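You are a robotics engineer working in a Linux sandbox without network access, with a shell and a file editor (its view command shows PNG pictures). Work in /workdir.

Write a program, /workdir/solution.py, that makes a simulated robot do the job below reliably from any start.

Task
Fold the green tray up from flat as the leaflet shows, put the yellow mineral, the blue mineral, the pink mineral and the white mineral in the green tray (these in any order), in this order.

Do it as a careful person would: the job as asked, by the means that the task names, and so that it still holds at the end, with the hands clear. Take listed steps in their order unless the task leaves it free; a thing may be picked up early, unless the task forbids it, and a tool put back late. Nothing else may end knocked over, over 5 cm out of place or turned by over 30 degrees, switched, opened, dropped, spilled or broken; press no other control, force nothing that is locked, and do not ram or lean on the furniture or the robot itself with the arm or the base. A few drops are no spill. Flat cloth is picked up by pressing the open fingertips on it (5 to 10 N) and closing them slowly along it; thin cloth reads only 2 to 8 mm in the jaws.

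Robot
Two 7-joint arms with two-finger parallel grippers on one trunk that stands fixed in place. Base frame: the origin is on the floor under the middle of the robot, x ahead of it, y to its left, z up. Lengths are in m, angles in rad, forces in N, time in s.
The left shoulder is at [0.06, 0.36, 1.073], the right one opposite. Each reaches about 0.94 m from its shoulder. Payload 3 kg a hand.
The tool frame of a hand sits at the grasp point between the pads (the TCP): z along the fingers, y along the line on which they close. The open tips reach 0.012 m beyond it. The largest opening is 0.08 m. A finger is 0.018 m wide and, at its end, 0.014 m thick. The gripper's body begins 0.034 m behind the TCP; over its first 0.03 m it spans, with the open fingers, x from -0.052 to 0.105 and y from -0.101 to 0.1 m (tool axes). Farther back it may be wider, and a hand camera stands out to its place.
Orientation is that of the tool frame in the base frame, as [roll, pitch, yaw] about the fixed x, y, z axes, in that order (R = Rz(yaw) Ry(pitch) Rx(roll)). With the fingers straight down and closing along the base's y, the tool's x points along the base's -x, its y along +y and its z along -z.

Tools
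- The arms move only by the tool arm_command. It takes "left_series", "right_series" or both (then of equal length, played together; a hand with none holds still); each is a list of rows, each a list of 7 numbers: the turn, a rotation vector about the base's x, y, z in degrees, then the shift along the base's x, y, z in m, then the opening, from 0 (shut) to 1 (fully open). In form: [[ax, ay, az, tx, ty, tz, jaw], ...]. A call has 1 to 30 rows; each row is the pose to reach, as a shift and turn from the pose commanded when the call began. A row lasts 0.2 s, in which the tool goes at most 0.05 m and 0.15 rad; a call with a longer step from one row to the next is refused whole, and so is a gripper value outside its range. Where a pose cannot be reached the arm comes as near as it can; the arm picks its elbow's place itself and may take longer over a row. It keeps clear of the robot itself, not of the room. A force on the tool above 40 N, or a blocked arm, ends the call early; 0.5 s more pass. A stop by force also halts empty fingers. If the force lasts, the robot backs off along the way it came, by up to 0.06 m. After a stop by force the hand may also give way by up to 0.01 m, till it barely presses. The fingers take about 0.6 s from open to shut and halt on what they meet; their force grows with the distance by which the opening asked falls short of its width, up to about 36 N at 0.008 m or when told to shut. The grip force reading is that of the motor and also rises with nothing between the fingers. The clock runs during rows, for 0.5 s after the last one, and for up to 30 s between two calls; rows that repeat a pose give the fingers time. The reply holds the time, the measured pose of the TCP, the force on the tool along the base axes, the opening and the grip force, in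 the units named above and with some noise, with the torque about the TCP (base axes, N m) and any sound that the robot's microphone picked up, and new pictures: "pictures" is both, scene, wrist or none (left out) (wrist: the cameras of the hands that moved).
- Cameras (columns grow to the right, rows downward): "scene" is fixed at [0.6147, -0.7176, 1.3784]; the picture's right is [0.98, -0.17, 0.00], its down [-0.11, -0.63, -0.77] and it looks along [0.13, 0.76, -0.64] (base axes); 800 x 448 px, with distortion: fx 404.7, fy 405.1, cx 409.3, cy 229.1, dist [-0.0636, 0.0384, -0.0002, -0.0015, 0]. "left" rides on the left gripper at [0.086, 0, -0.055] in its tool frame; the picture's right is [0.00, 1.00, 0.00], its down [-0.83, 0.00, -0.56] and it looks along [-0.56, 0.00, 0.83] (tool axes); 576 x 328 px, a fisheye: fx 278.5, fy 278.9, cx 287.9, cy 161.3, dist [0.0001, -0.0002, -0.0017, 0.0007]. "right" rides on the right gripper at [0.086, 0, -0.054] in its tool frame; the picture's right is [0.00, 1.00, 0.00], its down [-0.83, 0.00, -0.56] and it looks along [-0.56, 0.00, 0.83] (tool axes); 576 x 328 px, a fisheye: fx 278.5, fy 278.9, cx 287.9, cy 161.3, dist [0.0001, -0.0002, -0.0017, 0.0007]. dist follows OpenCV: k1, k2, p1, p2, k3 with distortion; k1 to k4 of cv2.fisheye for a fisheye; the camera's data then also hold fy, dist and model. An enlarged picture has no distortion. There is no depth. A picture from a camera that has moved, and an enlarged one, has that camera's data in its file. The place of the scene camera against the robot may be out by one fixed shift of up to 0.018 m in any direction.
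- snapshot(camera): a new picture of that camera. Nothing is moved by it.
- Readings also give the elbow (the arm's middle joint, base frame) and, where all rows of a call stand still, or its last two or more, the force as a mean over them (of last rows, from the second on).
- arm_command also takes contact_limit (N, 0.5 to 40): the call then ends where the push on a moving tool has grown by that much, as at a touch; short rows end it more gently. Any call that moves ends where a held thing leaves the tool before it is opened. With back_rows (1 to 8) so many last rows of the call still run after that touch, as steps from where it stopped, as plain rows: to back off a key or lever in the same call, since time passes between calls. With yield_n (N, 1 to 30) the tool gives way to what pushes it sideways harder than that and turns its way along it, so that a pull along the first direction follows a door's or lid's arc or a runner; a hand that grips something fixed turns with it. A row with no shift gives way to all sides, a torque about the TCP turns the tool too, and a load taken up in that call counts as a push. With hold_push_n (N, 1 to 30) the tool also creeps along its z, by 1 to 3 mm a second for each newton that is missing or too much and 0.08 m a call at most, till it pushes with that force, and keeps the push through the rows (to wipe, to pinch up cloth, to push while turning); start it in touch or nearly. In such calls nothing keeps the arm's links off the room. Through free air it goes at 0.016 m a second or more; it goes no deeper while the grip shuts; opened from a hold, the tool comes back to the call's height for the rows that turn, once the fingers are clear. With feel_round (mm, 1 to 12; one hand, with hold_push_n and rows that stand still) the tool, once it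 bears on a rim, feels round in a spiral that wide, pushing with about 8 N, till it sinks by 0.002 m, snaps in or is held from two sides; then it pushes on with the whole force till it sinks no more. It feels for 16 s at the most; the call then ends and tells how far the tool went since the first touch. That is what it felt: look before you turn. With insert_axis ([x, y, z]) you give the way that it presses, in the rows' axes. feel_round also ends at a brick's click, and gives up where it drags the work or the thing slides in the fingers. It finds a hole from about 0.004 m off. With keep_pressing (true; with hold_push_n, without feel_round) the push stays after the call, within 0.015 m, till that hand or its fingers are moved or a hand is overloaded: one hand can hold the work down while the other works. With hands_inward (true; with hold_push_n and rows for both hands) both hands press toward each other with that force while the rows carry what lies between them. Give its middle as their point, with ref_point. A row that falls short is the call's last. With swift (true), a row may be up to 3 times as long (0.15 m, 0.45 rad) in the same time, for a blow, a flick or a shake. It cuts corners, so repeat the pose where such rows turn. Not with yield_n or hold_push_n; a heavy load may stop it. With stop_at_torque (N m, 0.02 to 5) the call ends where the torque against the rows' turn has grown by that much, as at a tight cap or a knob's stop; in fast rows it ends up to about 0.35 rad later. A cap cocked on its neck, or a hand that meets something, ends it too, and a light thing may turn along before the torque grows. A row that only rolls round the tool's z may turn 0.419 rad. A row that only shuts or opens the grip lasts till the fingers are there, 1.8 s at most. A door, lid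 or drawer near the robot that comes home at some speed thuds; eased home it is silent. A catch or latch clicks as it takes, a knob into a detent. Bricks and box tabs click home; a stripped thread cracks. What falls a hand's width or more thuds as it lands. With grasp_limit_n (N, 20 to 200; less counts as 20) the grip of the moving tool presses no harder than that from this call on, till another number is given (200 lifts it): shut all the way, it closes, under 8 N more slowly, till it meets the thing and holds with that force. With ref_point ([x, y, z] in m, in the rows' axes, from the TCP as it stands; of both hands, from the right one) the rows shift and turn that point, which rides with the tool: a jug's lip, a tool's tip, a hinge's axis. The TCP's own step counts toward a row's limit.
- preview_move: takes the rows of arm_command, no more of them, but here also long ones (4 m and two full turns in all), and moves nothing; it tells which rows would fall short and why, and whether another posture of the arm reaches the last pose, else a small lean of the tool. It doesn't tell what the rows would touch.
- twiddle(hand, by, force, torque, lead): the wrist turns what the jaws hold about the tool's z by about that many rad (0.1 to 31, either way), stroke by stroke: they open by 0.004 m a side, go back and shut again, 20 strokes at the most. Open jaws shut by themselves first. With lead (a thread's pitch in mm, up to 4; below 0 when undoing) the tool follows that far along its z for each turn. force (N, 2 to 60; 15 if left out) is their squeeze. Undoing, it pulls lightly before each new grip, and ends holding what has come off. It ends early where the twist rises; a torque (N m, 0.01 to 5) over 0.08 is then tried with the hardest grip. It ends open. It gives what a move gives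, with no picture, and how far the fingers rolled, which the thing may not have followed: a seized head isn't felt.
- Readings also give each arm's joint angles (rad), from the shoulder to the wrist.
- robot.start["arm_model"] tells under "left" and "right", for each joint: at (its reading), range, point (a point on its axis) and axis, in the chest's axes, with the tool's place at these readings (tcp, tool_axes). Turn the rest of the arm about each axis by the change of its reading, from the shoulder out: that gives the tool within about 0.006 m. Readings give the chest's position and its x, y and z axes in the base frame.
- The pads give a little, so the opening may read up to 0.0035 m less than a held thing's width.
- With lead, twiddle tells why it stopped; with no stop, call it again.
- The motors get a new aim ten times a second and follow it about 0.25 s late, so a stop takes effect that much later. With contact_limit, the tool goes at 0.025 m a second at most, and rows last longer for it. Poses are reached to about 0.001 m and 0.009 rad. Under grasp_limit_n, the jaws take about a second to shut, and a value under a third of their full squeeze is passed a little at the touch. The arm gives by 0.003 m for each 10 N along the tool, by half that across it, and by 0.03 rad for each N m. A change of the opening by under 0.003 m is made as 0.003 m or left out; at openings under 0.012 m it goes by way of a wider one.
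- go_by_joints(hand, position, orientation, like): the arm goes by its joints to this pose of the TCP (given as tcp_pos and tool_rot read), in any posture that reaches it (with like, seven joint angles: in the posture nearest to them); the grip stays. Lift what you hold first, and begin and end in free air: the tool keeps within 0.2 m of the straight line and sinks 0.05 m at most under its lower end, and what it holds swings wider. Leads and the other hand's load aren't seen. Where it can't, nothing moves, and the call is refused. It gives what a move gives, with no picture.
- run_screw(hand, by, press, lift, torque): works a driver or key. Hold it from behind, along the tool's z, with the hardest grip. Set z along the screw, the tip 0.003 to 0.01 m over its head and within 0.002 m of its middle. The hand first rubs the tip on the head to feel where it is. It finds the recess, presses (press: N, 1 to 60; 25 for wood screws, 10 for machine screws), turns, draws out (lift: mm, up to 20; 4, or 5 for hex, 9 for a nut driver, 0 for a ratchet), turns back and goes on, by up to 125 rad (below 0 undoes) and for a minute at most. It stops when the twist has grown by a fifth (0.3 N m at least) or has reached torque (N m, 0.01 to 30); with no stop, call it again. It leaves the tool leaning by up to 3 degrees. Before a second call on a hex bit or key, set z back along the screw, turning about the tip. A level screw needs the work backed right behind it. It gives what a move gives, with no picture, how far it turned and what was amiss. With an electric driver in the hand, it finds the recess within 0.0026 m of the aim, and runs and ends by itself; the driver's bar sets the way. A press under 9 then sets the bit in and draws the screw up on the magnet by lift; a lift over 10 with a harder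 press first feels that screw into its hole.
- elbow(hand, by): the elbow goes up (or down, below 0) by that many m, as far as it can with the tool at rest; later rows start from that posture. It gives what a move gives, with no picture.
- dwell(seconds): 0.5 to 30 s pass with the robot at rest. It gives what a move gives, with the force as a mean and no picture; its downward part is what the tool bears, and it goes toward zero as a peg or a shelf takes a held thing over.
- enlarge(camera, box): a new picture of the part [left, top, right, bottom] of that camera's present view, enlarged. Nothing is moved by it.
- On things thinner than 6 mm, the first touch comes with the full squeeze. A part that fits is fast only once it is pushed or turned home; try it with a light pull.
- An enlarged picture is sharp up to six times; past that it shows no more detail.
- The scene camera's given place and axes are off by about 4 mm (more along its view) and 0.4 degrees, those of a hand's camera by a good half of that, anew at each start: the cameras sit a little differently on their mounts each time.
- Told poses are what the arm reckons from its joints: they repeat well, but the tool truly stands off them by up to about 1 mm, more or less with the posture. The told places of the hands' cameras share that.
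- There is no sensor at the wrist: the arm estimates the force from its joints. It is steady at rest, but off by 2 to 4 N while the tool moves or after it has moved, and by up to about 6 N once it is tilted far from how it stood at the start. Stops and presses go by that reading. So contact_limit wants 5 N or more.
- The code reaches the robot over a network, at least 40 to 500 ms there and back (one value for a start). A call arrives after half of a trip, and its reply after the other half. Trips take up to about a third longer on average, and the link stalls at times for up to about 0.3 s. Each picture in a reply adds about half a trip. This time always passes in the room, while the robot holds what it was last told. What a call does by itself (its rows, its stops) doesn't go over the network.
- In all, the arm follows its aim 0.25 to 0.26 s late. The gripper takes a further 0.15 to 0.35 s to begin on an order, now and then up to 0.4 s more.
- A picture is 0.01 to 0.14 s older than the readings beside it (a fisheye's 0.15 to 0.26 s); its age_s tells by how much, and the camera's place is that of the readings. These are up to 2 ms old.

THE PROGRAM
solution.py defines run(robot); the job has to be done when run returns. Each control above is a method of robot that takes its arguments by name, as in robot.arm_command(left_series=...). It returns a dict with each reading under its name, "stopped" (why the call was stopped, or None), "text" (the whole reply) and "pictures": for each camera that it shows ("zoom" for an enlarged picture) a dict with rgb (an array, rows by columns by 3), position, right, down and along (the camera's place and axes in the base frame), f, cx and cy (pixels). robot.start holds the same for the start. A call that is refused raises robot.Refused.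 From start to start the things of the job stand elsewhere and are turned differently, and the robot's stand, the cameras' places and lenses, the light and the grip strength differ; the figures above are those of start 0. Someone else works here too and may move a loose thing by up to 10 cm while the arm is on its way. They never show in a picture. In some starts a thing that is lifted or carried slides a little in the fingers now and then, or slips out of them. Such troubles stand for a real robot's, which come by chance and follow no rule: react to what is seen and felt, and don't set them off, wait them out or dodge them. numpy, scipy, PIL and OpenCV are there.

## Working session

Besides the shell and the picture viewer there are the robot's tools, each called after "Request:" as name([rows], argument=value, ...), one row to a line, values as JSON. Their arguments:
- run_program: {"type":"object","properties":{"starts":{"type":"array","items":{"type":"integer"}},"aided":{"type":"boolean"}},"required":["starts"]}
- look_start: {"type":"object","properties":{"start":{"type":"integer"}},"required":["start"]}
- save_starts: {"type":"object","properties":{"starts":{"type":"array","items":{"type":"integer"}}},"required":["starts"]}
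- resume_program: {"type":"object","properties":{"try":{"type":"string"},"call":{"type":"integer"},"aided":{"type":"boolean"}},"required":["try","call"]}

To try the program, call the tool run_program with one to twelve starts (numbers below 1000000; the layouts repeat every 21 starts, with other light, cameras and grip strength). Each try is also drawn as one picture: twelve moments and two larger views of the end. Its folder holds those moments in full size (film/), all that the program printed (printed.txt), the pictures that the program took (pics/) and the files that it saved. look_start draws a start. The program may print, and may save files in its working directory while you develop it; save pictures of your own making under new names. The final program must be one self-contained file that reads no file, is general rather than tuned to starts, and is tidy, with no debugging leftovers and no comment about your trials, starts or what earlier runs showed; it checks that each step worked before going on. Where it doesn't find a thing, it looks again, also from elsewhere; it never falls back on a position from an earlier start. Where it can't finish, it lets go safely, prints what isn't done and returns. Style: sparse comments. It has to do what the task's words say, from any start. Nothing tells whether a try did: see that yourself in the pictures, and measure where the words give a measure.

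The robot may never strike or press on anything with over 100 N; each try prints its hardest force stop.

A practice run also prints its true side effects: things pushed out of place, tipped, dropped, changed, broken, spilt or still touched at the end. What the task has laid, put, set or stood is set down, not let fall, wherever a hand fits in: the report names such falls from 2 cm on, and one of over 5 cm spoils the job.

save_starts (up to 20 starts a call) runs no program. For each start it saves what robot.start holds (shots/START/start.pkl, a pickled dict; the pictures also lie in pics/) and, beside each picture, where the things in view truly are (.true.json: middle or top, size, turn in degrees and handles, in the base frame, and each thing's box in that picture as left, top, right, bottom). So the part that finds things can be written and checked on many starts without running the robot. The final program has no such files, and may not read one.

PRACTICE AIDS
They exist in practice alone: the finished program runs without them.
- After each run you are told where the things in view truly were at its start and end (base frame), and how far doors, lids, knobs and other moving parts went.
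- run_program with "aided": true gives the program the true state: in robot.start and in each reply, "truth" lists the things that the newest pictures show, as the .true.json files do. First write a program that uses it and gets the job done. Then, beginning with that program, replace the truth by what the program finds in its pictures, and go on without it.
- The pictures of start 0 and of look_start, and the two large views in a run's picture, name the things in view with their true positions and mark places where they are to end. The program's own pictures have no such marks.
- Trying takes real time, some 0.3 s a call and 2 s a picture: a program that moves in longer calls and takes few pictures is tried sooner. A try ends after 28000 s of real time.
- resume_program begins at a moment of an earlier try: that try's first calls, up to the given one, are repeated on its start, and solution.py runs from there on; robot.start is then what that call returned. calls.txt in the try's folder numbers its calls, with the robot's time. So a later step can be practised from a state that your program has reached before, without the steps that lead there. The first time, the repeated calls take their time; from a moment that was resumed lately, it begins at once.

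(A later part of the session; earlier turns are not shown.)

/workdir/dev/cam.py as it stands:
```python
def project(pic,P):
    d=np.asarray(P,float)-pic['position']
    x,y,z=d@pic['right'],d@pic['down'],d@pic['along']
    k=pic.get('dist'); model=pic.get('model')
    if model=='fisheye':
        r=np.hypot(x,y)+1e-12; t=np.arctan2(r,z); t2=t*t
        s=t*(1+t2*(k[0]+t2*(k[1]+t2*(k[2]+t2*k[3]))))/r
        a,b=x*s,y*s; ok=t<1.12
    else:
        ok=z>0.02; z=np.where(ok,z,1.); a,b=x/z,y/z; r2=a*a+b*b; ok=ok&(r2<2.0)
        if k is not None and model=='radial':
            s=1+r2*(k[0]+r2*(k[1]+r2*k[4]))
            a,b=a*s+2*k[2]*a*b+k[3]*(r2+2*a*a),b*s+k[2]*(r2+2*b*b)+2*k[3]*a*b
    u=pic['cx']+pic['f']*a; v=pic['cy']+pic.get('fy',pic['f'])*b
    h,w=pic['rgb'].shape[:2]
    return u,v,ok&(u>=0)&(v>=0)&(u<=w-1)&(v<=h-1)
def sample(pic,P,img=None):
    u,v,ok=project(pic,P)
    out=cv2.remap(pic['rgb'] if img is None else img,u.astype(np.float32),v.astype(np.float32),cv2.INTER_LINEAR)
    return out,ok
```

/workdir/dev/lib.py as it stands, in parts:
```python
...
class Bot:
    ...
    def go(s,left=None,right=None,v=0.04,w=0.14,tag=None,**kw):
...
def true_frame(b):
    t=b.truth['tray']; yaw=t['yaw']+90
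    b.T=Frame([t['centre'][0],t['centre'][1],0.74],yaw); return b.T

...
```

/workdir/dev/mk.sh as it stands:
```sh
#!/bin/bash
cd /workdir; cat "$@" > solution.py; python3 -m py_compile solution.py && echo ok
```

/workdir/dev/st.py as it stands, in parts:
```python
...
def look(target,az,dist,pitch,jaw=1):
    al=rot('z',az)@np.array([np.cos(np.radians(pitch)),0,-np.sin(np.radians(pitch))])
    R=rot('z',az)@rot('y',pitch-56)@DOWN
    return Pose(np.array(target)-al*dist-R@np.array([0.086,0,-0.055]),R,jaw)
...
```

View /workdir/tmp/m1.png

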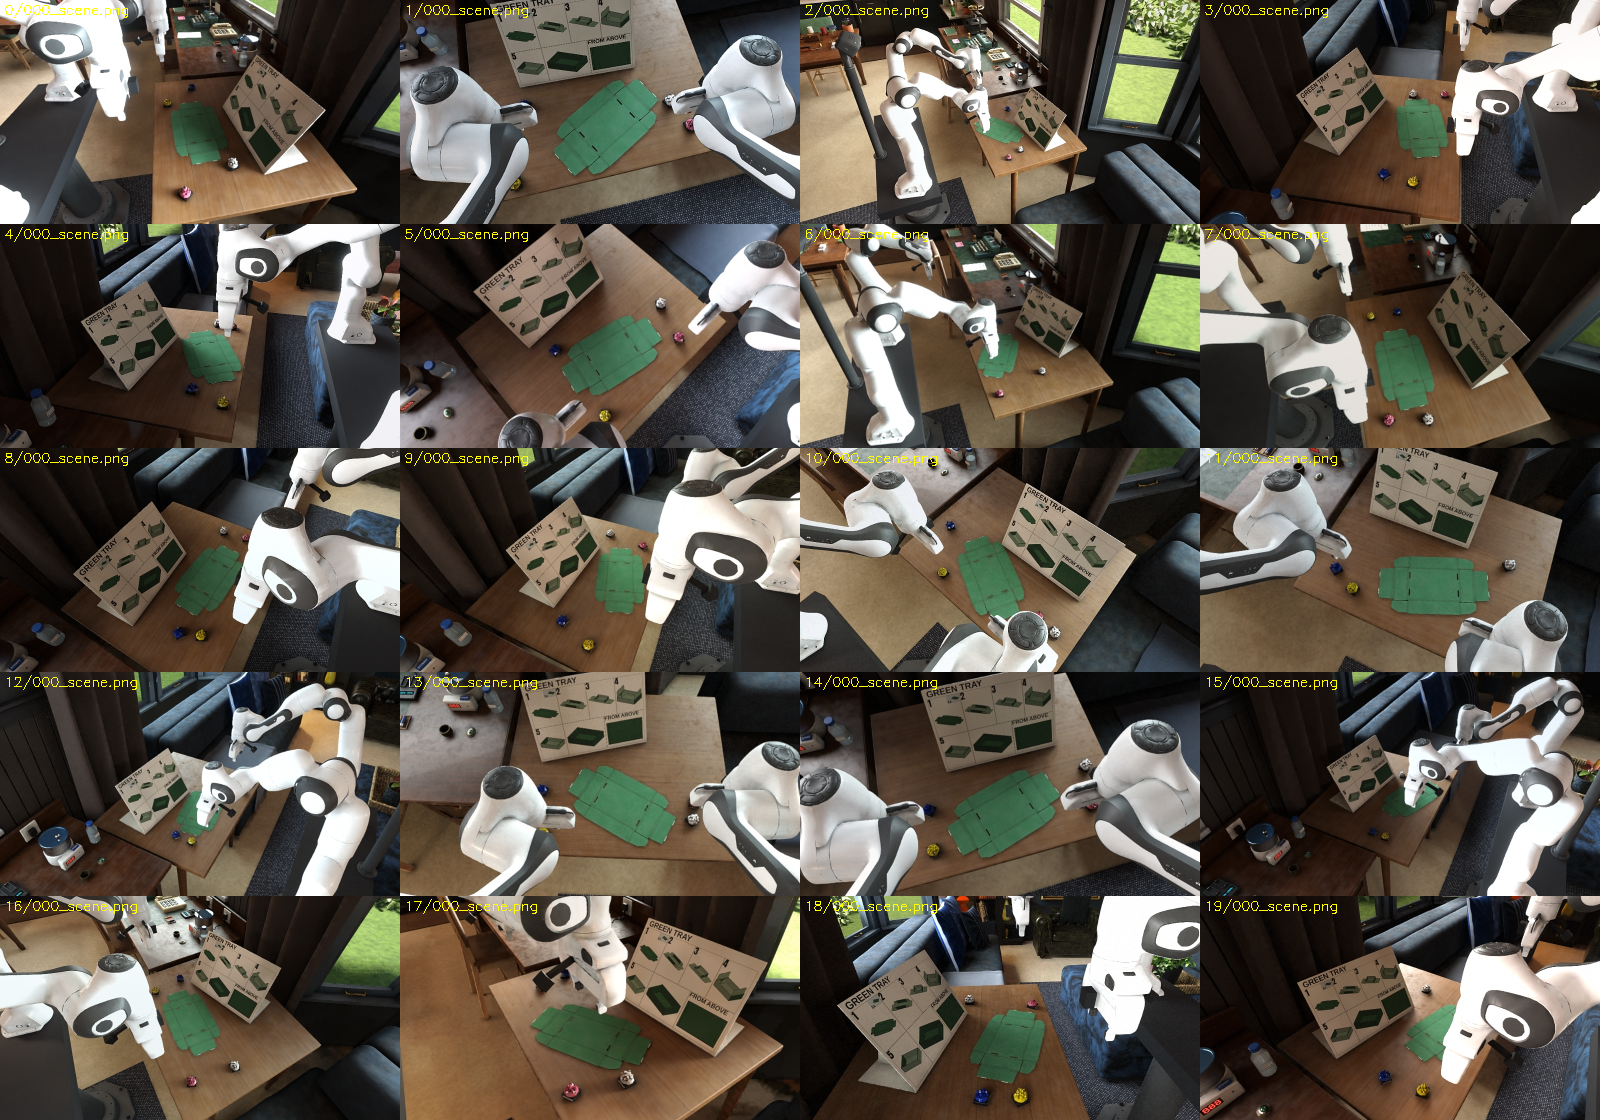

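```bash
cd /workdir; python3 - <<'EOF'
import json,glob
for i in range(20):
    T={}
    for f in glob.glob(f'shots/{i}/pics/*.true.json'):
        d=json.load(open(f))
        d=d if isinstance(d,list) else d.get('things',d)
        for t in d: T[t['name']]=t
    if i==0: print(T['green tray'],T['yellow mineral'],T.get('green tray inside'),sep='\n'); print(list(T))
    t=T['green tray']
    print(i,t['centre'],t['size'],t['yaw']+90,[(T[k+' mineral']['centre'],T[k+' mineral']['size'][0],T[k+' mineral']['size'][2]) for k in ('yellow','blue','pink','white') if k+' mineral' in T])
EOF
cat dev/kin.py; cat runs/033_start16/pics/170_zoom.json; cat runs/032_start16/pics/168_right.json
```

```text
{'name': 'green tray', 'centre': [0.706, -0.057, 0.741], 'size': [0.186, 0.123, 0.003], 'yaw': -87.0, 'tilt': 0, 'foot_top_z': [0.74, 0.743], 'box': [75, 115, 196, 194]}
{'name': 'yellow mineral', 'centre': [0.582, 0.138, 0.758], 'size': [0.039, 0.039, 0.036], 'yaw': -100.0, 'tilt': 0, 'foot_top_z': [0.74, 0.776], 'box': [233, 50, 271, 90]}
{'name': 'green tray inside', 'top': [0.71, -0.057, 0.743], 'size': [0.142, 0.096], 'yaw': -87.0}
['green tray', 'yellow mineral', 'green tray inside', 'blue mineral', 'pink mineral', 'white mineral', 'green tray left front ear', 'green tray left inner wall', 'green tray left wall top', 'green tray left outer wall', 'green tray right front ear', 'green tray left back ear', 'green tray front wall', 'green tray right wall top', 'green tray right inner wall', 'green tray right outer wall']
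0 [0.706, -0.057, 0.741] [0.186, 0.123, 0.003] 3.0 [([0.582, 0.138, 0.758], 0.039, 0.036), ([0.725, 0.27, 0.759], 0.039, 0.038), ([0.621, -0.37, 0.759], 0.038, 0.038), ([0.807, -0.287, 0.759], 0.039, 0.037)]
1 [0.68, -0.069, 0.741] [0.186, 0.123, 0.003] 29.0 [([0.555, 0.264, 0.758], 0.039, 0.036), ([0.811, 0.196, 0.759], 0.039, 0.038), ([0.612, -0.345, 0.759], 0.038, 0.038), ([0.711, -0.302, 0.759], 0.039, 0.037)]
2 [0.693, -0.039, 0.741] [0.186, 0.123, 0.003] 36.0 [([0.628, 0.283, 0.758], 0.039, 0.036), ([0.854, 0.174, 0.759], 0.039, 0.038), ([0.648, -0.35, 0.759], 0.038, 0.038), ([0.752, -0.311, 0.759], 0.039, 0.037)]
3 [0.693, -0.068, 0.741] [0.186, 0.123, 0.003] 14.0 [([0.687, 0.262, 0.758], 0.039, 0.036), ([0.802, 0.241, 0.759], 0.039, 0.038), ([0.594, -0.311, 0.759], 0.038, 0.038), ([0.756, -0.284, 0.759], 0.039, 0.037)]
4 [0.671, -0.047, 0.741] [0.186, 0.123, 0.003] 26.0 [([0.561, 0.251, 0.758], 0.039, 0.036), ([0.685, 0.202, 0.759], 0.039, 0.038), ([0.601, -0.291, 0.759], 0.038, 0.038), ([0.681, -0.305, 0.759], 0.039, 0.037)]
5 [0.734, -0.029, 0.741] [0.186, 0.123, 0.003] -11.0 [([0.587, 0.151, 0.758], 0.039, 0.036), ([0.892, 0.123, 0.759], 0.039, 0.038), ([0.6, -0.26, 0.759], 0.038, 0.038), ([0.747, -0.314, 0.759], 0.039, 0.037)]
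6 [0.673, -0.03, 0.741] [0.186, 0.123, 0.003] -29.0 [([0.679, 0.297, 0.758], 0.039, 0.036), ([0.775, 0.282, 0.759], 0.039, 0.038), ([0.579, -0.336, 0.759], 0.038, 0.038), ([0.858, -0.262, 0.759], 0.039, 0.037)]
7 [0.72, -0.08, 0.741] [0.186, 0.123, 0.003] -2.0 [([0.63, 0.228, 0.758], 0.039, 0.036), ([0.769, 0.227, 0.759], 0.039, 0.038), ([0.606, -0.298, 0.759], 0.038, 0.038), ([0.748, -0.335, 0.759], 0.039, 0.037)]
8 [0.739, -0.075, 0.741] [0.186, 0.123, 0.003] -3.0 [([0.639, 0.184, 0.758], 0.039, 0.036), ([0.716, 0.218, 0.759], 0.039, 0.038), ([0.686, -0.375, 0.759], 0.038, 0.038), ([0.811, -0.361, 0.759], 0.039, 0.037)]
9 [0.693, -0.068, 0.741] [0.186, 0.123, 0.003] 20.0 [([0.677, 0.29, 0.758], 0.039, 0.036), ([0.815, 0.245, 0.759], 0.039, 0.038), ([0.656, -0.312, 0.759], 0.038, 0.038), ([0.856, -0.332, 0.759], 0.039, 0.037)]
10 [0.697, -0.022, 0.741] [0.186, 0.123, 0.003] -27.0 [([0.575, 0.138, 0.758], 0.039, 0.036), ([0.763, 0.288, 0.759], 0.039, 0.038), ([0.686, -0.285, 0.759], 0.038, 0.038), ([0.68, -0.371, 0.759], 0.039, 0.037)]
11 [0.728, -0.083, 0.741] [0.186, 0.123, 0.003] 22.0 [([0.592, 0.172, 0.758], 0.039, 0.036), ([0.635, 0.266, 0.759], 0.039, 0.038), ([0.61, -0.329, 0.759], 0.038, 0.038), ([0.909, -0.311, 0.759], 0.039, 0.037)]
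12 [0.729, -0.005, 0.741] [0.186, 0.123, 0.003] 9.0 [([0.659, 0.235, 0.758], 0.039, 0.036), ([0.753, 0.235, 0.759], 0.039, 0.038), ([0.57, -0.261, 0.759], 0.038, 0.038), ([0.744, -0.278, 0.759], 0.039, 0.037)]
13 [0.702, -0.057, 0.741] [0.186, 0.123, 0.003] -29.0 [([0.58, 0.211, 0.758], 0.039, 0.036), ([0.742, 0.236, 0.759], 0.039, 0.038), ([0.715, -0.324, 0.759], 0.038, 0.038), ([0.649, -0.312, 0.759], 0.039, 0.037)]
14 [0.672, -0.039, 0.741] [0.186, 0.123, 0.003] 17.0 [([0.603, 0.219, 0.758], 0.039, 0.036), ([0.743, 0.212, 0.759], 0.039, 0.038), ([0.615, -0.33, 0.759], 0.038, 0.038), ([0.759, -0.366, 0.759], 0.039, 0.037)]
15 [0.693, -0.07, 0.741] [0.186, 0.123, 0.003] -23.0 [([0.69, 0.278, 0.758], 0.039, 0.036), ([0.765, 0.276, 0.759], 0.039, 0.038), ([0.556, -0.346, 0.759], 0.038, 0.038), ([0.829, -0.234, 0.759], 0.039, 0.037)]
16 [0.737, -0.031, 0.741] [0.186, 0.123, 0.003] -5.0 [([0.653, 0.224, 0.758], 0.039, 0.036), ([0.816, 0.25, 0.759], 0.039, 0.038), ([0.602, -0.316, 0.759], 0.038, 0.038), ([0.791, -0.348, 0.759], 0.039, 0.037)]
17 [0.719, -0.079, 0.741] [0.186, 0.123, 0.003] 32.0 [([0.692, 0.242, 0.758], 0.039, 0.036), ([0.806, 0.27, 0.759], 0.039, 0.038), ([0.567, -0.253, 0.759], 0.038, 0.038), ([0.712, -0.3, 0.759], 0.039, 0.037)]
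18 [0.685, -0.006, 0.741] [0.186, 0.123, 0.003] -19.0 [([0.679, 0.253, 0.758], 0.039, 0.036), ([0.782, 0.246, 0.759], 0.039, 0.038), ([0.573, -0.232, 0.759], 0.038, 0.038), ([0.845, -0.282, 0.759], 0.039, 0.037)]
19 [0.701, -0.092, 0.741] [0.186, 0.123, 0.003] -13.0 [([0.632, 0.218, 0.758], 0.039, 0.036), ([0.764, 0.247, 0.759], 0.039, 0.038), ([0.657, -0.324, 0.759], 0.038, 0.038), ([0.915, -0.279, 0.759], 0.039, 0.037)]
class Arm:
    def __init__(s,model,chest):
        s.at=np.array(model['at']); s.lim=np.array(model['range'])
        s.pt=np.array(model['point'])+chest; s.ax=np.array(model['axis']); s.ax/=np.linalg.norm(s.ax,axis=1)[:,None]
        s.tcp=np.array(model['tcp'])+chest; s.R0=Rot.from_matrix(np.array(model['tool_axes']).T).as_matrix()
    def fk(s,q):
        Rs=Rot.from_rotvec(s.ax*(np.array(q)-s.at)[:,None]).as_matrix()
        R=np.eye(3); t=np.zeros(3); pts=[]; axs=[]
        for i in range(7):
            pts.append(R@s.pt[i]+t); axs.append(R@s.ax[i])
            t=t+R@(s.pt[i]-Rs[i]@s.pt[i]); R=R@Rs[i]
        return R@s.tcp+t,R@s.R0,np.array(pts),np.array(axs)
    def ik(s,p,R,q0,it=60,pull=0.0):
        q=np.array(q0,float)
        for k in range(it):
            pp,RR,pts,axs=s.fk(q)
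            e=np.r_[p-pp,0.3*Rot.from_matrix(R@RR.T).as_rotvec()]
            if np.linalg.norm(e)<2e-4 and (pull==0 or k>it//2): break
            J=np.vstack([np.cross(axs,pp-pts).T,0.3*axs.T])
            Ji=J.T@np.linalg.inv(J@J.T+1e-4*np.eye(6)); dq=Ji@e
            if pull and k<=it//2:
                m=np.minimum(q-s.lim[:,0],s.lim[:,1]-q); g=np.sign(s.lim.mean(1)-q)*np.exp(-m/0.3)
                dq+=pull*(np.eye(7)-Ji@J)@g
            q=np.clip(q+dq*min(1,0.3/(np.abs(dq).max()+1e-9)),s.lim[:,0],s.lim[:,1])
        return q,np.linalg.norm(e)
    def margin(s,q): return np.minimum(q-s.lim[:,0],s.lim[:,1]-q)
{"position": [0.6261, -0.0754, 0.8653], "right": [-1.0, 0.0016, 0.0002], "down": [0.0013, 0.702, 0.7122], "along": [0.001, 0.7122, -0.702], "f": 1685.6, "cx": 617.4, "cy": 302.7, "age_s": 0.209}{"position": [0.6256, -0.0643, 0.8757], "right": [-1.0, 0.0041, 0.0021], "down": [0.0045, 0.7642, 0.645], "along": [0.001, 0.645, -0.7642], "f": 278.5, "cx": 287.9, "cy": 161.3, "fy": 278.9, "dist": [0.0001, -0.0002, -0.0017, 0.0007], "model": "fisheye", "age_s": 0.186}
```

```bash
cd /workdir; cat > dev/c1.py <<'EOF'
def job(robot,b):
    b.soft=True
    L=look([0.68,0.17,0.74],0,0.42,65); R=look([0.68,-0.22,0.74],0,0.42,65)
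    b.go(left=L,right=R); b.go(left=[L]*2,right=[R]*2,pictures='both',tag='survey')
    T=true_frame(b); tr={k:dict(v) for k,v in b.truth.items()}
    for h,s in (('left',1),('right',-1)):
        P=look(T.c+[0,-0.03*s,0],-70*s,0.36,62)
        b.go(**{h:P}); b.go(**{h:[P]*2},pictures='wrist',tag='side')
        for n in (('yellow','blue') if s>0 else ('pink','white')):
            m=b.truth.get(n+' mineral')
            if not m: continue
            P=look(m['centre'],0,0.19,66)
            b.go(**{h:P}); b.go(**{h:[P]*2},pictures='wrist',tag=n)
        b.go(**{h:L if s>0 else R})
    json.dump(b.truth,open('truth.json','w'))
EOF
sh dev/mk.sh dev/lib.py dev/cam.py dev/st.py dev/c1.py
```

```text
ok
```

Request:
run_program(starts=[5,2,6,15,19,10], aided=true)

```text
start 5: the program ran to its end; ended at 32 s after 16 calls; force stops 0; side effects: none; picture: runs/036_start5/film.png
truly, at the start (base frame, m): green tray middle [0.734, -0.029, 0.741], turned -101.0 degrees; yellow mineral middle [0.587, 0.151, 0.758], turned -57.0 degrees; green tray inside top [0.738, -0.03, 0.743], turned -101.0 degrees; blue mineral middle [0.892, 0.123, 0.759], turned -85.0 degrees; pink mineral middle [0.6, -0.26, 0.759], turned -123.0 degrees; white mineral middle [0.747, -0.314, 0.759], turned -39.0 degrees; green tray right inner wall middle [0.7, -0.197, 0.741], turned to 0.0 degrees (shut 90.0, open 0.0); green tray right front ear middle [0.629, -0.127, 0.741], turned to 0.0 degrees (shut 90.0, open 0.0); green tray right wall top middle [0.706, -0.171, 0.741], turned to 0.0 degrees (shut 90.0, open 0.0); green tray left front ear middle [0.674, 0.102, 0.741], turned to 0.0 degrees (shut 90.0, open 0.0); green tray right outer wall middle [0.711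, -0.144, 0.741], turned to 0.0 degrees (shut 90.0, open 0.0); green tray left inner wall middle [0.768, 0.139, 0.741], turned to 0.0 degrees (shut 90.0, open 0.0); green tray left wall top middle [0.762, 0.113, 0.741], turned to 0.0 degrees (shut 90.0, open 0.0); green tray left outer wall middle [0.757, 0.086, 0.741], turned to 0.0 degrees (shut 90.0, open 0.0); green tray right back ear middle [0.794, -0.16, 0.741], turned to 0.0 degrees (shut 90.0, open 0.0); green tray front wall middle [0.65, -0.012, 0.741], turned to 0.0 degrees (shut 90.0, open 0.0)
truly, at the end (base frame, m): green tray middle [0.734, -0.029, 0.741], turned -101.0 degrees; yellow mineral middle [0.587, 0.151, 0.758], turned -57.0 degrees; green tray inside top [0.738, -0.03, 0.743], turned -101.0 degrees; blue mineral middle [0.892, 0.123, 0.759], turned -85.0 degrees; pink mineral middle [0.6, -0.26, 0.759], turned -123.0 degrees; white mineral middle [0.747, -0.314, 0.759], turned -39.0 degrees; green tray right front ear middle [0.629, -0.127, 0.741], turned to 0.0 degrees (shut 90.0, open 0.0); green tray left front ear middle [0.674, 0.102, 0.741], turned to 0.0 degrees (shut 90.0, open 0.0); green tray right inner wall middle [0.7, -0.197, 0.741], turned to 0.0 degrees (shut 90.0, open 0.0); green tray right wall top middle [0.706, -0.171, 0.741], turned to 0.0 degrees (shut 90.0, open 0.0); green tray right outer wall middle [0.711, -0.144, 0.741], turned to 0.0 degrees (shut 90.0, open 0.0); green tray left inner wall middle [0.768, 0.139, 0.741], turned to 0.0 degrees (shut 90.0, open 0.0); green tray left wall top middle [0.762, 0.113, 0.741], turned to 0.0 degrees (shut 90.0, open 0.0); green tray front wall middle [0.65, -0.012, 0.741], turned to 0.0 degrees (shut 90.0, open 0.0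); green tray left outer wall middle [0.757, 0.086, 0.741], turned to 0.0 degrees (shut 90.0, open 0.0); green tray right back ear middle [0.794, -0.16, 0.741], turned to 0.0 degrees (shut 90.0, open 0.0)
truly, parts that move: green tray right inner wall turns from 90 (shut) to 0 (open) degrees: 0 at the start, 0 to 0 on the way, 0 at the end; green tray right front ear turns from 90 (shut) to 0 (open) degrees: 0 at the start, 0 to 0 on the way, 0 at the end; green tray right wall top turns from 90 (shut) to 0 (open) degrees: 0 at the start, 0 to 0 on the way, 0 at the end; green tray left front ear turns from 90 (shut) to 0 (open) degrees: 0 at the start, 0 to 0 on the way, 0 at the end; green tray right outer wall turns from 90 (shut) to 0 (open) degrees: 0 at the start, 0 to 0 on the way, 0 at the end; green tray left inner wall turns from 90 (shut) to 0 (open) degrees: 0 at the start, 0 to 0 on the way, 0 at the end; green tray left wall top turns from 90 (shut) to 0 (open) degrees: 0 at the start, 0 to 0 on the way, 0 at the end; green tray left outer wall turns from 90 (shut) to 0 (open) degrees: 0 at the start, 0 to 0 on the way, 0 at the end
[survey] t=2.8 L e=0.2,0.5,0.0 F=-1,-1,-1 g=80.0 R e=-0.0,0.2,-0.4 F=-0,-0,-2 g=80.0 |  @0.734,-0.029 -11 t0
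[side] t=7.1 L e=-0.3,0.2,0.1 F=-0,-0,0 g=80.0 |  @0.734,-0.029 -11 t0
[yellow] t=11.1 L e=-0.4,0.3,0.2 F=-1,-1,1 g=80.0 |  @0.734,-0.029 -11 t0
[ABORT None] t=13.6 L e=-93.3,-8.8,-0.4 F=1,0,-1 g=80.0 | left : row 6 (row 6: the arm is stretched; short by 0.016 m and 0.0 rad) |  @0.734,-0.029 -11 t0
[ABORT blue] t=14.9 L e=-93.2,-8.7,0.1 F=1,0,-1 g=80.0 | left : row 1 (row 1: the arm is stretched; short by 0.031 m and 0.0 rad) |  @0.734,-0.029 -11 t0
[side] t=21.7 R e=-0.1,0.0,-0.5 F=-0,-0,-2 g=80.0 |  @0.734,-0.029 -11 t0
[pink] t=25.7 R e=-0.4,0.8,-0.4 F=-0,-0,-1 g=80.0 |  @0.734,-0.029 -11 t0
[white] t=28.8 R e=0.1,0.3,-0.2 F=-1,1,-2 g=80.0 |  @0.734,-0.029 -11 t0

start 2: the program ran to its end; ended at 28 s after 16 calls; force stops 0; side effects: none; picture: runs/036_start2/film.png
truly, at the start (base frame, m): green tray middle [0.693, -0.039, 0.741], turned -54.0 degrees; yellow mineral middle [0.628, 0.283, 0.758], turned -55.0 degrees; green tray inside top [0.696, -0.036, 0.743], turned -54.0 degrees; blue mineral middle [0.854, 0.174, 0.759], turned -137.0 degrees; pink mineral middle [0.648, -0.35, 0.759], turned -105.0 degrees; white mineral middle [0.752, -0.311, 0.759], turned -91.0 degrees; green tray right front ear middle [0.694, -0.183, 0.741], turned to 0.0 degrees (shut 90.0, open 0.0); green tray left inner wall middle [0.591, 0.1, 0.741], turned to 0.0 degrees (shut 90.0, open 0.0); green tray front wall middle [0.624, -0.089, 0.741], turned to 0.0 degrees (shut 90.0, open 0.0); green tray left wall top middle [0.607, 0.078, 0.741], turned to 0.0 degrees (shut 90.0, open 0.0); green tray left back ear middle [0.692, 0.105, 0.741], turned to 0.0 degrees (shut 90.0, open 0.0); green tray left outer wall middle [0.623, 0.056, 0.741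], turned to 0.0 degrees (shut 90.0, open 0.0); green tray left front ear middle [0.556, 0.006, 0.741], turned to 0.0 degrees (shut 90.0, open 0.0); green tray right outer wall middle [0.763, -0.133, 0.741], turned to 0.0 degrees (shut 90.0, open 0.0); green tray right wall top middle [0.779, -0.155, 0.741], turned to 0.0 degrees (shut 90.0, open 0.0); green tray back wall middle [0.762, 0.012, 0.741], turned to -0.0 degrees (shut 90.0, open 0.0)
truly, at the end (base frame, m): green tray middle [0.693, -0.039, 0.741], turned -54.0 degrees; yellow mineral middle [0.628, 0.283, 0.758], turned -55.0 degrees; green tray inside top [0.696, -0.036, 0.743], turned -54.0 degrees; blue mineral middle [0.854, 0.174, 0.759], turned -137.0 degrees; pink mineral middle [0.648, -0.35, 0.759], turned -105.0 degrees; white mineral middle [0.752, -0.311, 0.759], turned -91.0 degrees; green tray left inner wall middle [0.591, 0.1, 0.741], turned to 0.0 degrees (shut 90.0, open 0.0); green tray left wall top middle [0.607, 0.078, 0.741], turned to 0.0 degrees (shut 90.0, open 0.0); green tray right front ear middle [0.694, -0.183, 0.741], turned to 0.0 degrees (shut 90.0, open 0.0); green tray left outer wall middle [0.623, 0.056, 0.741], turned to 0.0 degrees (shut 90.0, open 0.0); green tray left back ear middle [0.692, 0.105, 0.741], turned to 0.0 degrees (shut 90.0, open 0.0); green tray front wall middle [0.624, -0.089, 0.741], turned to 0.0 degrees (shut 90.0, open 0.0); green tray left front ear middle [0.556, 0.006, 0.741], turned to 0.0 degrees (shut 90.0, open 0.0); green tray right outer wall middle [0.763, -0.133, 0.741], turned to 0.0 degrees (shut 90.0, open 0.0); green tray right wall top middle [0.779, -0.155, 0.741], turned to 0.0 degrees (shut 90.0, open 0.0); green tray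 right inner wall middle [0.795, -0.177, 0.741], turned to 0.0 degrees (shut 90.0, open 0.0)
truly, parts that move: green tray right front ear turns from 90 (shut) to 0 (open) degrees: 0 at the start, 0 to 0 on the way, 0 at the end; green tray left inner wall turns from 90 (shut) to 0 (open) degrees: 0 at the start, 0 to 0 on the way, 0 at the end; green tray front wall turns from 90 (shut) to 0 (open) degrees: 0 at the start, 0 to 0 on the way, 0 at the end; green tray left wall top turns from 90 (shut) to 0 (open) degrees: 0 at the start, 0 to 0 on the way, 0 at the end; green tray left back ear turns from 90 (shut) to 0 (open) degrees: 0 at the start, 0 to 0 on the way, 0 at the end; green tray left outer wall turns from 90 (shut) to 0 (open) degrees: 0 at the start, 0 to 0 on the way, 0 at the end; green tray left front ear turns from 90 (shut) to 0 (open) degrees: 0 at the start, 0 to 0 on the way, 0 at the end; green tray right outer wall turns from 90 (shut) to 0 (open) degrees: 0 at the start, 0 to 0 on the way, 0 at the end
[survey] t=2.4 L e=-0.1,0.3,-0.1 F=1,1,-2 g=80.1 R e=-0.4,0.6,0.0 F=0,0,1 g=80.1 |  @0.693,-0.039 36 t0
[side] t=6.0 L e=0.0,-0.3,-0.4 F=1,1,0 g=80.1 |  @0.693,-0.039 36 t0
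[yellow] t=9.5 L e=-0.1,-0.0,-0.3 F=1,1,1 g=80.1 |  @0.693,-0.039 36 t0
[ABORT None] t=11.6 L e=-21.0,38.0,-0.2 F=1,2,-0 g=80.1 | left : row 6 (row 6: the arm is stretched; short by 0.008 m and 0.0 rad) |  @0.693,-0.039 36 t0
[ABORT blue] t=12.4 L e=-20.9,38.3,-0.5 F=1,2,0 g=80.1 | left : row 1 (row 1: the arm is stretched; short by 0.022 m and 0.0 rad) |  @0.693,-0.039 36 t0
[side] t=18.6 R e=-0.3,0.5,0.2 F=1,-0,0 g=80.1 |  @0.693,-0.039 36 t0
[pink] t=22.1 R e=-0.0,0.3,0.0 F=0,1,-0 g=80.1 |  @0.693,-0.039 36 t0
[white] t=24.6 R e=-0.2,0.3,-0.2 F=0,-0,1 g=80.1 |  @0.693,-0.039 36 t0

start 6: the program ran to its end; ended at 35 s after 16 calls; force stops 0; side effects: none; picture: runs/036_start6/film.png
truly, at the start (base frame, m): green tray middle [0.673, -0.03, 0.741], turned -119.0 degrees; yellow mineral middle [0.679, 0.297, 0.758], turned -45.0 degrees; green tray inside top [0.677, -0.032, 0.743], turned -119.0 degrees; blue mineral middle [0.775, 0.282, 0.759], turned -76.0 degrees; pink mineral middle [0.579, -0.336, 0.759], turned -99.0 degrees; white mineral middle [0.858, -0.262, 0.759], turned -40.0 degrees; green tray right inner wall middle [0.589, -0.18, 0.741], turned to 0.0 degrees (shut 90.0, open 0.0); green tray right wall top middle [0.603, -0.156, 0.741], turned to 0.0 degrees (shut 90.0, open 0.0); green tray right outer wall middle [0.616, -0.132, 0.741], turned to 0.0 degrees (shut 90.0, open 0.0); green tray right front ear middle [0.543, -0.091, 0.741], turned to 0.0 degrees (shut 90.0, open 0.0); green tray right back ear middle [0.69, -0.173, 0.741], turned to 0.0 degrees (shut 90.0, open 0.0); green tray front wall middle [0.599, 0.012, 0.741], turned to 0.0 degrees (shut 90.0, open 0.0); green tray back wall middle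 [0.748, -0.072, 0.741], turned to -0.0 degrees (shut 90.0, open 0.0); green tray left outer wall middle [0.731, 0.073, 0.741], turned to 0.0 degrees (shut 90.0, open 0.0); green tray left front ear middle [0.657, 0.113, 0.741], turned to 0.0 degrees (shut 90.0, open 0.0); green tray left back ear middle [0.804, 0.031, 0.741], turned to 0.0 degrees (shut 90.0, open 0.0)
truly, at the end (base frame, m): green tray middle [0.673, -0.03, 0.741], turned -119.0 degrees; yellow mineral middle [0.679, 0.297, 0.758], turned -45.0 degrees; green tray inside top [0.677, -0.032, 0.743], turned -119.0 degrees; blue mineral middle [0.775, 0.282, 0.759], turned -76.0 degrees; pink mineral middle [0.579, -0.336, 0.759], turned -99.0 degrees; white mineral middle [0.858, -0.262, 0.759], turned -40.0 degrees; green tray right inner wall middle [0.589, -0.18, 0.741], turned to 0.0 degrees (shut 90.0, open 0.0); green tray right wall top middle [0.603, -0.156, 0.741], turned to 0.0 degrees (shut 90.0, open 0.0); green tray left front ear middle [0.657, 0.113, 0.741], turned to 0.0 degrees (shut 90.0, open 0.0); green tray right outer wall middle [0.616, -0.132, 0.741], turned to 0.0 degrees (shut 90.0, open 0.0); green tray right back ear middle [0.69, -0.173, 0.741], turned to 0.0 degrees (shut 90.0, open 0.0); green tray right front ear middle [0.543, -0.091, 0.741], turned to 0.0 degrees (shut 90.0, open 0.0); green tray front wall middle [0.599, 0.012, 0.741], turned to 0.0 degrees (shut 90.0, open 0.0); green tray left outer wall middle [0.731, 0.073, 0.741], turned to 0.0 degrees (shut 90.0, open 0.0); green tray left wall top middle [0.744, 0.097, 0.741], turned to 0.0 degrees (shut 90.0, open 0.0); green tray left inner wall middle [0.757, 0.12, 0.741], turned to 0.0 degrees (shut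 90.0, open 0.0)
truly, parts that move: green tray right inner wall turns from 90 (shut) to 0 (open) degrees: 0 at the start, 0 to 0 on the way, 0 at the end; green tray right wall top turns from 90 (shut) to 0 (open) degrees: 0 at the start, 0 to 0 on the way, 0 at the end; green tray right outer wall turns from 90 (shut) to 0 (open) degrees: 0 at the start, 0 to 0 on the way, 0 at the end; green tray right front ear turns from 90 (shut) to 0 (open) degrees: 0 at the start, 0 to 0 on the way, 0 at the end; green tray right back ear turns from 90 (shut) to 0 (open) degrees: 0 at the start, 0 to 0 on the way, 0 at the end; green tray front wall turns from 90 (shut) to 0 (open) degrees: 0 at the start, 0 to 0 on the way, 0 at the end; green tray back wall turns from 90 (shut) to 0 (open) degrees: -0 at the start, -0 to -0 on the way, -0 at the end; green tray left outer wall turns from 90 (shut) to 0 (open) degrees: 0 at the start, 0 to 0 on the way, 0 at the end
[survey] t=4.7 L e=-0.4,0.2,-0.4 F=2,-0,1 g=80.0 R e=0.2,0.3,0.3 F=1,1,-4 g=80.0 |  @0.673,-0.03 -29 t0
[side] t=9.2 L e=-0.4,0.2,0.0 F=2,0,1 g=80.0 |  @0.673,-0.03 -29 t0
[yellow] t=13.5 L e=-0.3,-0.0,0.5 F=3,-1,2 g=80.0 |  @0.673,-0.03 -29 t0
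[blue] t=16.5 L e=-0.6,0.5,0.0 F=2,1,-0 g=80.0 |  @0.673,-0.03 -29 t0
[side] t=23.4 R e=0.3,0.5,-0.3 F=2,-1,-3 g=80.0 |  @0.673,-0.03 -29 t0
[pink] t=27.6 R e=-0.2,0.2,0.0 F=-0,1,-2 g=80.0 |  @0.673,-0.03 -29 t0
[ABORT None] t=30.5 R e=-23.6,-21.8,-0.6 F=-1,0,-2 g=80.0 | right : row 8 (row 8: the arm is stretched; short by 0.032 m and 0.0 rad) |  @0.673,-0.03 -29 t0
[ABORT white] t=31.7 R e=-23.3,-21.7,-0.1 F=-1,0,-2 g=80.0 | right : row 1 (row 1: the arm is stretched; short by 0.032 m and 0.0 rad) |  @0.673,-0.03 -29 t0

start 15: the program ran to its end; ended at 30 s after 16 calls; force stops 0; side effects: none; picture: runs/036_start15/film.png
truly, at the start (base frame, m): green tray middle [0.693, -0.07, 0.741], turned -113.0 degrees; yellow mineral middle [0.69, 0.278, 0.758], turned -82.0 degrees; green tray inside top [0.697, -0.072, 0.743], turned -113.0 degrees; blue mineral middle [0.765, 0.276, 0.759], turned -92.0 degrees; pink mineral middle [0.556, -0.346, 0.759], turned -96.0 degrees; white mineral middle [0.829, -0.234, 0.759], turned -59.0 degrees; green tray right front ear middle [0.57, -0.145, 0.741], turned to 0.0 degrees (shut 90.0, open 0.0); green tray right inner wall middle [0.626, -0.229, 0.741], turned to 0.0 degrees (shut 90.0, open 0.0); green tray right wall top middle [0.637, -0.204, 0.741], turned to 0.0 degrees (shut 90.0, open 0.0); green tray right outer wall middle [0.647, -0.179, 0.741], turned to 0.0 degrees (shut 90.0, open 0.0); green tray front wall middle [0.614, -0.037, 0.741], turned to 0.0 degrees (shut 90.0, open 0.0); green tray right back ear middle [0.725, -0.211, 0.741], turned to 0.0 degrees (shut 90.0, open 0.0); green tray left front ear middle [0.66, 0.07, 0.741], turned to 0.0 degrees (shut 90.0, open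 0.0); green tray left inner wall middle [0.759, 0.088, 0.741], turned to 0.0 degrees (shut 90.0, open 0.0); green tray left wall top middle [0.749, 0.063, 0.741], turned to 0.0 degrees (shut 90.0, open 0.0); green tray back wall middle [0.772, -0.103, 0.741], turned to -0.0 degrees (shut 90.0, open 0.0)
truly, at the end (base frame, m): green tray middle [0.693, -0.07, 0.741], turned -113.0 degrees; yellow mineral middle [0.69, 0.278, 0.758], turned -82.0 degrees; green tray inside top [0.697, -0.072, 0.743], turned -113.0 degrees; blue mineral middle [0.765, 0.276, 0.759], turned -92.0 degrees; pink mineral middle [0.556, -0.346, 0.759], turned -96.0 degrees; white mineral middle [0.829, -0.234, 0.759], turned -59.0 degrees; green tray right inner wall middle [0.626, -0.229, 0.741], turned to 0.0 degrees (shut 90.0, open 0.0); green tray right wall top middle [0.637, -0.204, 0.741], turned to 0.0 degrees (shut 90.0, open 0.0); green tray right front ear middle [0.57, -0.145, 0.741], turned to 0.0 degrees (shut 90.0, open 0.0); green tray right outer wall middle [0.647, -0.179, 0.741], turned to 0.0 degrees (shut 90.0, open 0.0); green tray left front ear middle [0.66, 0.07, 0.741], turned to 0.0 degrees (shut 90.0, open 0.0); green tray right back ear middle [0.725, -0.211, 0.741], turned to 0.0 degrees (shut 90.0, open 0.0); green tray front wall middle [0.614, -0.037, 0.741], turned to 0.0 degrees (shut 90.0, open 0.0); green tray left inner wall middle [0.759, 0.088, 0.741], turned to 0.0 degrees (shut 90.0, open 0.0); green tray left wall top middle [0.749, 0.063, 0.741], turned to 0.0 degrees (shut 90.0, open 0.0); green tray left outer wall middle [0.738, 0.038, 0.741], turned to 0.0 degrees (shut 90.0, open 0.0)
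truly, parts that move: green tray right front ear turns from 90 (shut) to 0 (open) degrees: 0 at the start, 0 to 0 on the way, 0 at the end; green tray right inner wall turns from 90 (shut) to 0 (open) degrees: 0 at the start, 0 to 0 on the way, 0 at the end; green tray right wall top turns from 90 (shut) to 0 (open) degrees: 0 at the start, 0 to 0 on the way, 0 at the end; green tray right outer wall turns from 90 (shut) to 0 (open) degrees: 0 at the start, 0 to 0 on the way, 0 at the end; green tray front wall turns from 90 (shut) to 0 (open) degrees: 0 at the start, 0 to 0 on the way, 0 at the end; green tray right back ear turns from 90 (shut) to 0 (open) degrees: 0 at the start, 0 to 0 on the way, 0 at the end; green tray left front ear turns from 90 (shut) to 0 (open) degrees: 0 at the start, 0 to 0 on the way, 0 at the end; green tray left inner wall turns from 90 (shut) to 0 (open) degrees: 0 at the start, 0 to 0 on the way, 0 at the end
[survey] t=2.4 L e=-0.2,0.4,0.0 F=-0,3,-2 g=80.0 R e=-0.5,0.1,-0.2 F=0,2,0 g=80.0 |  @0.693,-0.07 -23 t0
[side] t=6.1 L e=-0.4,0.3,-0.4 F=-2,2,-2 g=80.0 |  @0.693,-0.07 -23 t0
[yellow] t=10.4 L e=-0.1,-0.2,-0.2 F=1,1,-3 g=80.0 |  @0.693,-0.07 -23 t0
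[blue] t=13.3 L e=0.1,0.5,0.5 F=-2,1,-2 g=80.0 |  @0.693,-0.07 -23 t0
[side] t=19.1 R e=-0.2,0.2,0.3 F=0,1,0 g=80.0 |  @0.693,-0.07 -23 t0
[pink] t=22.6 R e=-0.1,0.1,0.3 F=-1,2,0 g=80.0 |  @0.693,-0.07 -23 t0
[ABORT None] t=25.1 R e=-5.0,-4.6,-0.3 F=-1,-0,1 g=80.0 | right : row 8 (row 8: the arm is stretched; short by 0.007 m and 0.0 rad) |  @0.693,-0.07 -23 t0
[ABORT white] t=25.9 R e=-4.7,-4.8,-0.2 F=0,0,1 g=80.0 | right : row 1 (row 1: the arm is stretched; short by 0.007 m and 0.0 rad) |  @0.693,-0.07 -23 t0

start 19: the program ran to its end; ended at 26 s after 16 calls; force stops 0; side effects: none; picture: runs/036_start19/film.png
truly, at the start (base frame, m): green tray middle [0.701, -0.092, 0.741], turned -103.0 degrees; yellow mineral middle [0.632, 0.218, 0.758], turned -74.0 degrees; green tray inside top [0.705, -0.092, 0.743], turned -103.0 degrees; blue mineral middle [0.764, 0.247, 0.759], turned -120.0 degrees; pink mineral middle [0.657, -0.324, 0.759], turned -79.0 degrees; white mineral middle [0.915, -0.279, 0.759], turned -89.0 degrees; green tray left front ear middle [0.644, 0.041, 0.741], turned to 0.0 degrees (shut 90.0, open 0.0); green tray left inner wall middle [0.738, 0.076, 0.741], turned to 0.0 degrees (shut 90.0, open 0.0); green tray left wall top middle [0.732, 0.05, 0.741], turned to 0.0 degrees (shut 90.0, open 0.0); green tray left outer wall middle [0.726, 0.023, 0.741], turned to 0.0 degrees (shut 90.0, open 0.0); green tray right front ear middle [0.593, -0.187, 0.741], turned to 0.0 degrees (shut 90.0, open 0.0); green tray right inner wall middle [0.663, -0.259, 0.741], turned to 0.0 degrees (shut 90.0, open 0.0); green tray right wall top middle [0.669, -0.233, 0.741], turned to 0.0 degrees (shut 90.0, open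 0.0); green tray front wall middle [0.617, -0.073, 0.741], turned to 0.0 degrees (shut 90.0, open 0.0); green tray right outer wall middle [0.675, -0.206, 0.741], turned to 0.0 degrees (shut 90.0, open 0.0); green tray right back ear middle [0.758, -0.224, 0.741], turned to 0.0 degrees (shut 90.0, open 0.0)
truly, at the end (base frame, m): green tray middle [0.701, -0.092, 0.741], turned -103.0 degrees; yellow mineral middle [0.632, 0.218, 0.758], turned -74.0 degrees; green tray inside top [0.705, -0.092, 0.743], turned -103.0 degrees; blue mineral middle [0.764, 0.247, 0.759], turned -120.0 degrees; pink mineral middle [0.657, -0.324, 0.759], turned -79.0 degrees; white mineral middle [0.915, -0.279, 0.759], turned -89.0 degrees; green tray right front ear middle [0.593, -0.187, 0.741], turned to 0.0 degrees (shut 90.0, open 0.0); green tray right wall top middle [0.669, -0.233, 0.741], turned to 0.0 degrees (shut 90.0, open 0.0); green tray right inner wall middle [0.663, -0.259, 0.741], turned to 0.0 degrees (shut 90.0, open 0.0); green tray right outer wall middle [0.675, -0.206, 0.741], turned to 0.0 degrees (shut 90.0, open 0.0); green tray left front ear middle [0.644, 0.041, 0.741], turned to 0.0 degrees (shut 90.0, open 0.0); green tray front wall middle [0.617, -0.073, 0.741], turned to 0.0 degrees (shut 90.0, open 0.0); green tray right back ear middle [0.758, -0.224, 0.741], turned to 0.0 degrees (shut 90.0, open 0.0); green tray left inner wall middle [0.738, 0.076, 0.741], turned to 0.0 degrees (shut 90.0, open 0.0); green tray left wall top middle [0.732, 0.05, 0.741], turned to 0.0 degrees (shut 90.0, open 0.0); green tray left outer wall middle [0.726, 0.023, 0.741], turned to 0.0 degrees (shut 90.0, open 0.0)
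truly, parts that move: green tray left front ear turns from 90 (shut) to 0 (open) degrees: 0 at the start, 0 to 0 on the way, 0 at the end; green tray left inner wall turns from 90 (shut) to 0 (open) degrees: 0 at the start, 0 to 0 on the way, 0 at the end; green tray left wall top turns from 90 (shut) to 0 (open) degrees: 0 at the start, 0 to 0 on the way, 0 at the end; green tray left outer wall turns from 90 (shut) to 0 (open) degrees: 0 at the start, 0 to 0 on the way, 0 at the end; green tray right front ear turns from 90 (shut) to 0 (open) degrees: 0 at the start, 0 to 0 on the way, 0 at the end; green tray right inner wall turns from 90 (shut) to 0 (open) degrees: 0 at the start, 0 to 0 on the way, 0 at the end; green tray right wall top turns from 90 (shut) to 0 (open) degrees: 0 at the start, 0 to 0 on the way, 0 at the end; green tray front wall turns from 90 (shut) to 0 (open) degrees: 0 at the start, 0 to 0 on the way, 0 at the end
[survey] t=2.3 L e=-0.7,-0.1,0.0 F=0,0,1 g=80.0 R e=-0.0,0.3,-0.4 F=0,-2,-1 g=80.0 |  @0.701,-0.092 -13 t0
[side] t=5.7 L e=-0.2,0.1,0.0 F=0,0,2 g=80.0 |  @0.701,-0.092 -13 t0
[yellow] t=9.1 L e=-0.4,0.0,0.5 F=-0,-0,2 g=80.0 |  @0.701,-0.092 -13 t0
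[blue] t=11.6 L e=-0.5,-0.2,0.2 F=1,1,2 g=80.0 |  @0.701,-0.092 -13 t0
[side] t=17.2 R e=-0.3,0.5,-0.4 F=2,1,0 g=80.0 |  @0.701,-0.092 -13 t0
[pink] t=20.7 R e=-0.4,-0.1,-0.1 F=1,-2,-0 g=80.0 |  @0.701,-0.092 -13 t0
[ABORT None] t=22.6 R e=-80.6,-33.4,-0.5 F=-0,-1,-1 g=80.0 | right : row 5 (row 5: the arm is stretched; short by 0.012 m and 0.0 rad) |  @0.701,-0.092 -13 t0
[ABORT white] t=23.5 R e=-79.7,-33.2,-0.2 F=0,-1,0 g=80.0 | right : row 1 (row 1: the arm is stretched; short by 0.028 m and 0.0 rad) |  @0.701,-0.092 -13 t0

start 10: the program ran to its end; ended at 35 s after 16 calls; force stops 0; side effects: none; picture: runs/036_start10/film.png
truly, at the start (base frame, m): green tray middle [0.697, -0.022, 0.741], turned -117.0 degrees; yellow mineral middle [0.575, 0.138, 0.758], turned -95.0 degrees; green tray inside top [0.701, -0.024, 0.743], turned -117.0 degrees; blue mineral middle [0.763, 0.288, 0.759], turned -118.0 degrees; pink mineral middle [0.686, -0.285, 0.759], turned -116.0 degrees; white mineral middle [0.68, -0.371, 0.759], turned -78.0 degrees; green tray left front ear middle [0.676, 0.121, 0.741], turned to 0.0 degrees (shut 90.0, open 0.0); green tray right inner wall middle [0.618, -0.174, 0.741], turned to 0.0 degrees (shut 90.0, open 0.0); green tray front wall middle [0.621, 0.018, 0.741], turned to 0.0 degrees (shut 90.0, open 0.0); green tray right wall top middle [0.63, -0.15, 0.741], turned to 0.0 degrees (shut 90.0, open 0.0); green tray left outer wall middle [0.751, 0.082, 0.741], turned to 0.0 degrees (shut 90.0, open 0.0); green tray left wall top middle [0.764, 0.107, 0.741], turned to 0.0 degrees (shut 90.0, open 0.0); green tray left inner wall middle [0.776, 0.13, 0.741], turned to 0.0 degrees (shut 90.0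, open 0.0); green tray right outer wall middle [0.643, -0.126, 0.741], turned to 0.0 degrees (shut 90.0, open 0.0); green tray right front ear middle [0.568, -0.087, 0.741], turned to 0.0 degrees (shut 90.0, open 0.0); green tray right back ear middle [0.718, -0.164, 0.741], turned to 0.0 degrees (shut 90.0, open 0.0)
truly, at the end (base frame, m): green tray middle [0.697, -0.022, 0.741], turned -117.0 degrees; yellow mineral middle [0.575, 0.138, 0.758], turned -95.0 degrees; green tray inside top [0.701, -0.024, 0.743], turned -117.0 degrees; blue mineral middle [0.763, 0.288, 0.759], turned -118.0 degrees; pink mineral middle [0.686, -0.285, 0.759], turned -116.0 degrees; white mineral middle [0.68, -0.371, 0.759], turned -78.0 degrees; green tray right inner wall middle [0.618, -0.174, 0.741], turned to 0.0 degrees (shut 90.0, open 0.0); green tray right wall top middle [0.63, -0.15, 0.741], turned to 0.0 degrees (shut 90.0, open 0.0); green tray left front ear middle [0.676, 0.121, 0.741], turned to 0.0 degrees (shut 90.0, open 0.0); green tray right outer wall middle [0.643, -0.126, 0.741], turned to 0.0 degrees (shut 90.0, open 0.0); green tray right front ear middle [0.568, -0.087, 0.741], turned to 0.0 degrees (shut 90.0, open 0.0); green tray right back ear middle [0.718, -0.164, 0.741], turned to 0.0 degrees (shut 90.0, open 0.0); green tray front wall middle [0.621, 0.018, 0.741], turned to 0.0 degrees (shut 90.0, open 0.0); green tray left outer wall middle [0.751, 0.082, 0.741], turned to 0.0 degrees (shut 90.0, open 0.0); green tray left wall top middle [0.764, 0.107, 0.741], turned to 0.0 degrees (shut 90.0, open 0.0); green tray left inner wall middle [0.776, 0.13, 0.741], turned to 0.0 degrees (shut 90.0, open 0.0)
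truly, parts that move: green tray left front ear turns from 90 (shut) to 0 (open) degrees: 0 at the start, 0 to 0 on the way, 0 at the end; green tray right inner wall turns from 90 (shut) to 0 (open) degrees: 0 at the start, 0 to 0 on the way, 0 at the end; green tray front wall turns from 90 (shut) to 0 (open) degrees: 0 at the start, 0 to 0 on the way, 0 at the end; green tray right wall top turns from 90 (shut) to 0 (open) degrees: 0 at the start, 0 to 0 on the way, 0 at the end; green tray left outer wall turns from 90 (shut) to 0 (open) degrees: 0 at the start, 0 to 0 on the way, 0 at the end; green tray left wall top turns from 90 (shut) to 0 (open) degrees: 0 at the start, 0 to 0 on the way, 0 at the end; green tray left inner wall turns from 90 (shut) to 0 (open) degrees: 0 at the start, 0 to 0 on the way, 0 at the end; green tray right outer wall turns from 90 (shut) to 0 (open) degrees: 0 at the start, 0 to 0 on the way, 0 at the end
[survey] t=3.1 L e=-0.1,0.3,0.0 F=1,-1,2 g=80.0 R e=-0.2,0.1,-0.1 F=0,-0,-1 g=80.0 |  @0.697,-0.022 -27 t0
[side] t=8.0 L e=-0.4,-0.5,0.1 F=3,-2,1 g=80.0 |  @0.697,-0.022 -27 t0
[yellow] t=12.3 L e=-0.1,0.5,0.2 F=2,-1,2 g=80.0 |  @0.697,-0.022 -27 t0
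[blue] t=16.3 L e=-0.5,-0.0,-0.1 F=1,-0,1 g=80.0 |  @0.697,-0.022 -27 t0
[side] t=24.3 R e=-0.0,0.3,0.2 F=-1,-1,1 g=80.0 |  @0.697,-0.022 -27 t0
[pink] t=28.7 R e=-0.0,-0.1,-0.1 F=1,-1,1 g=80.0 |  @0.697,-0.022 -27 t0
[white] t=31.8 R e=0.2,-0.3,-0.2 F=0,1,0 g=80.0 |  @0.697,-0.022 -27 t0
```

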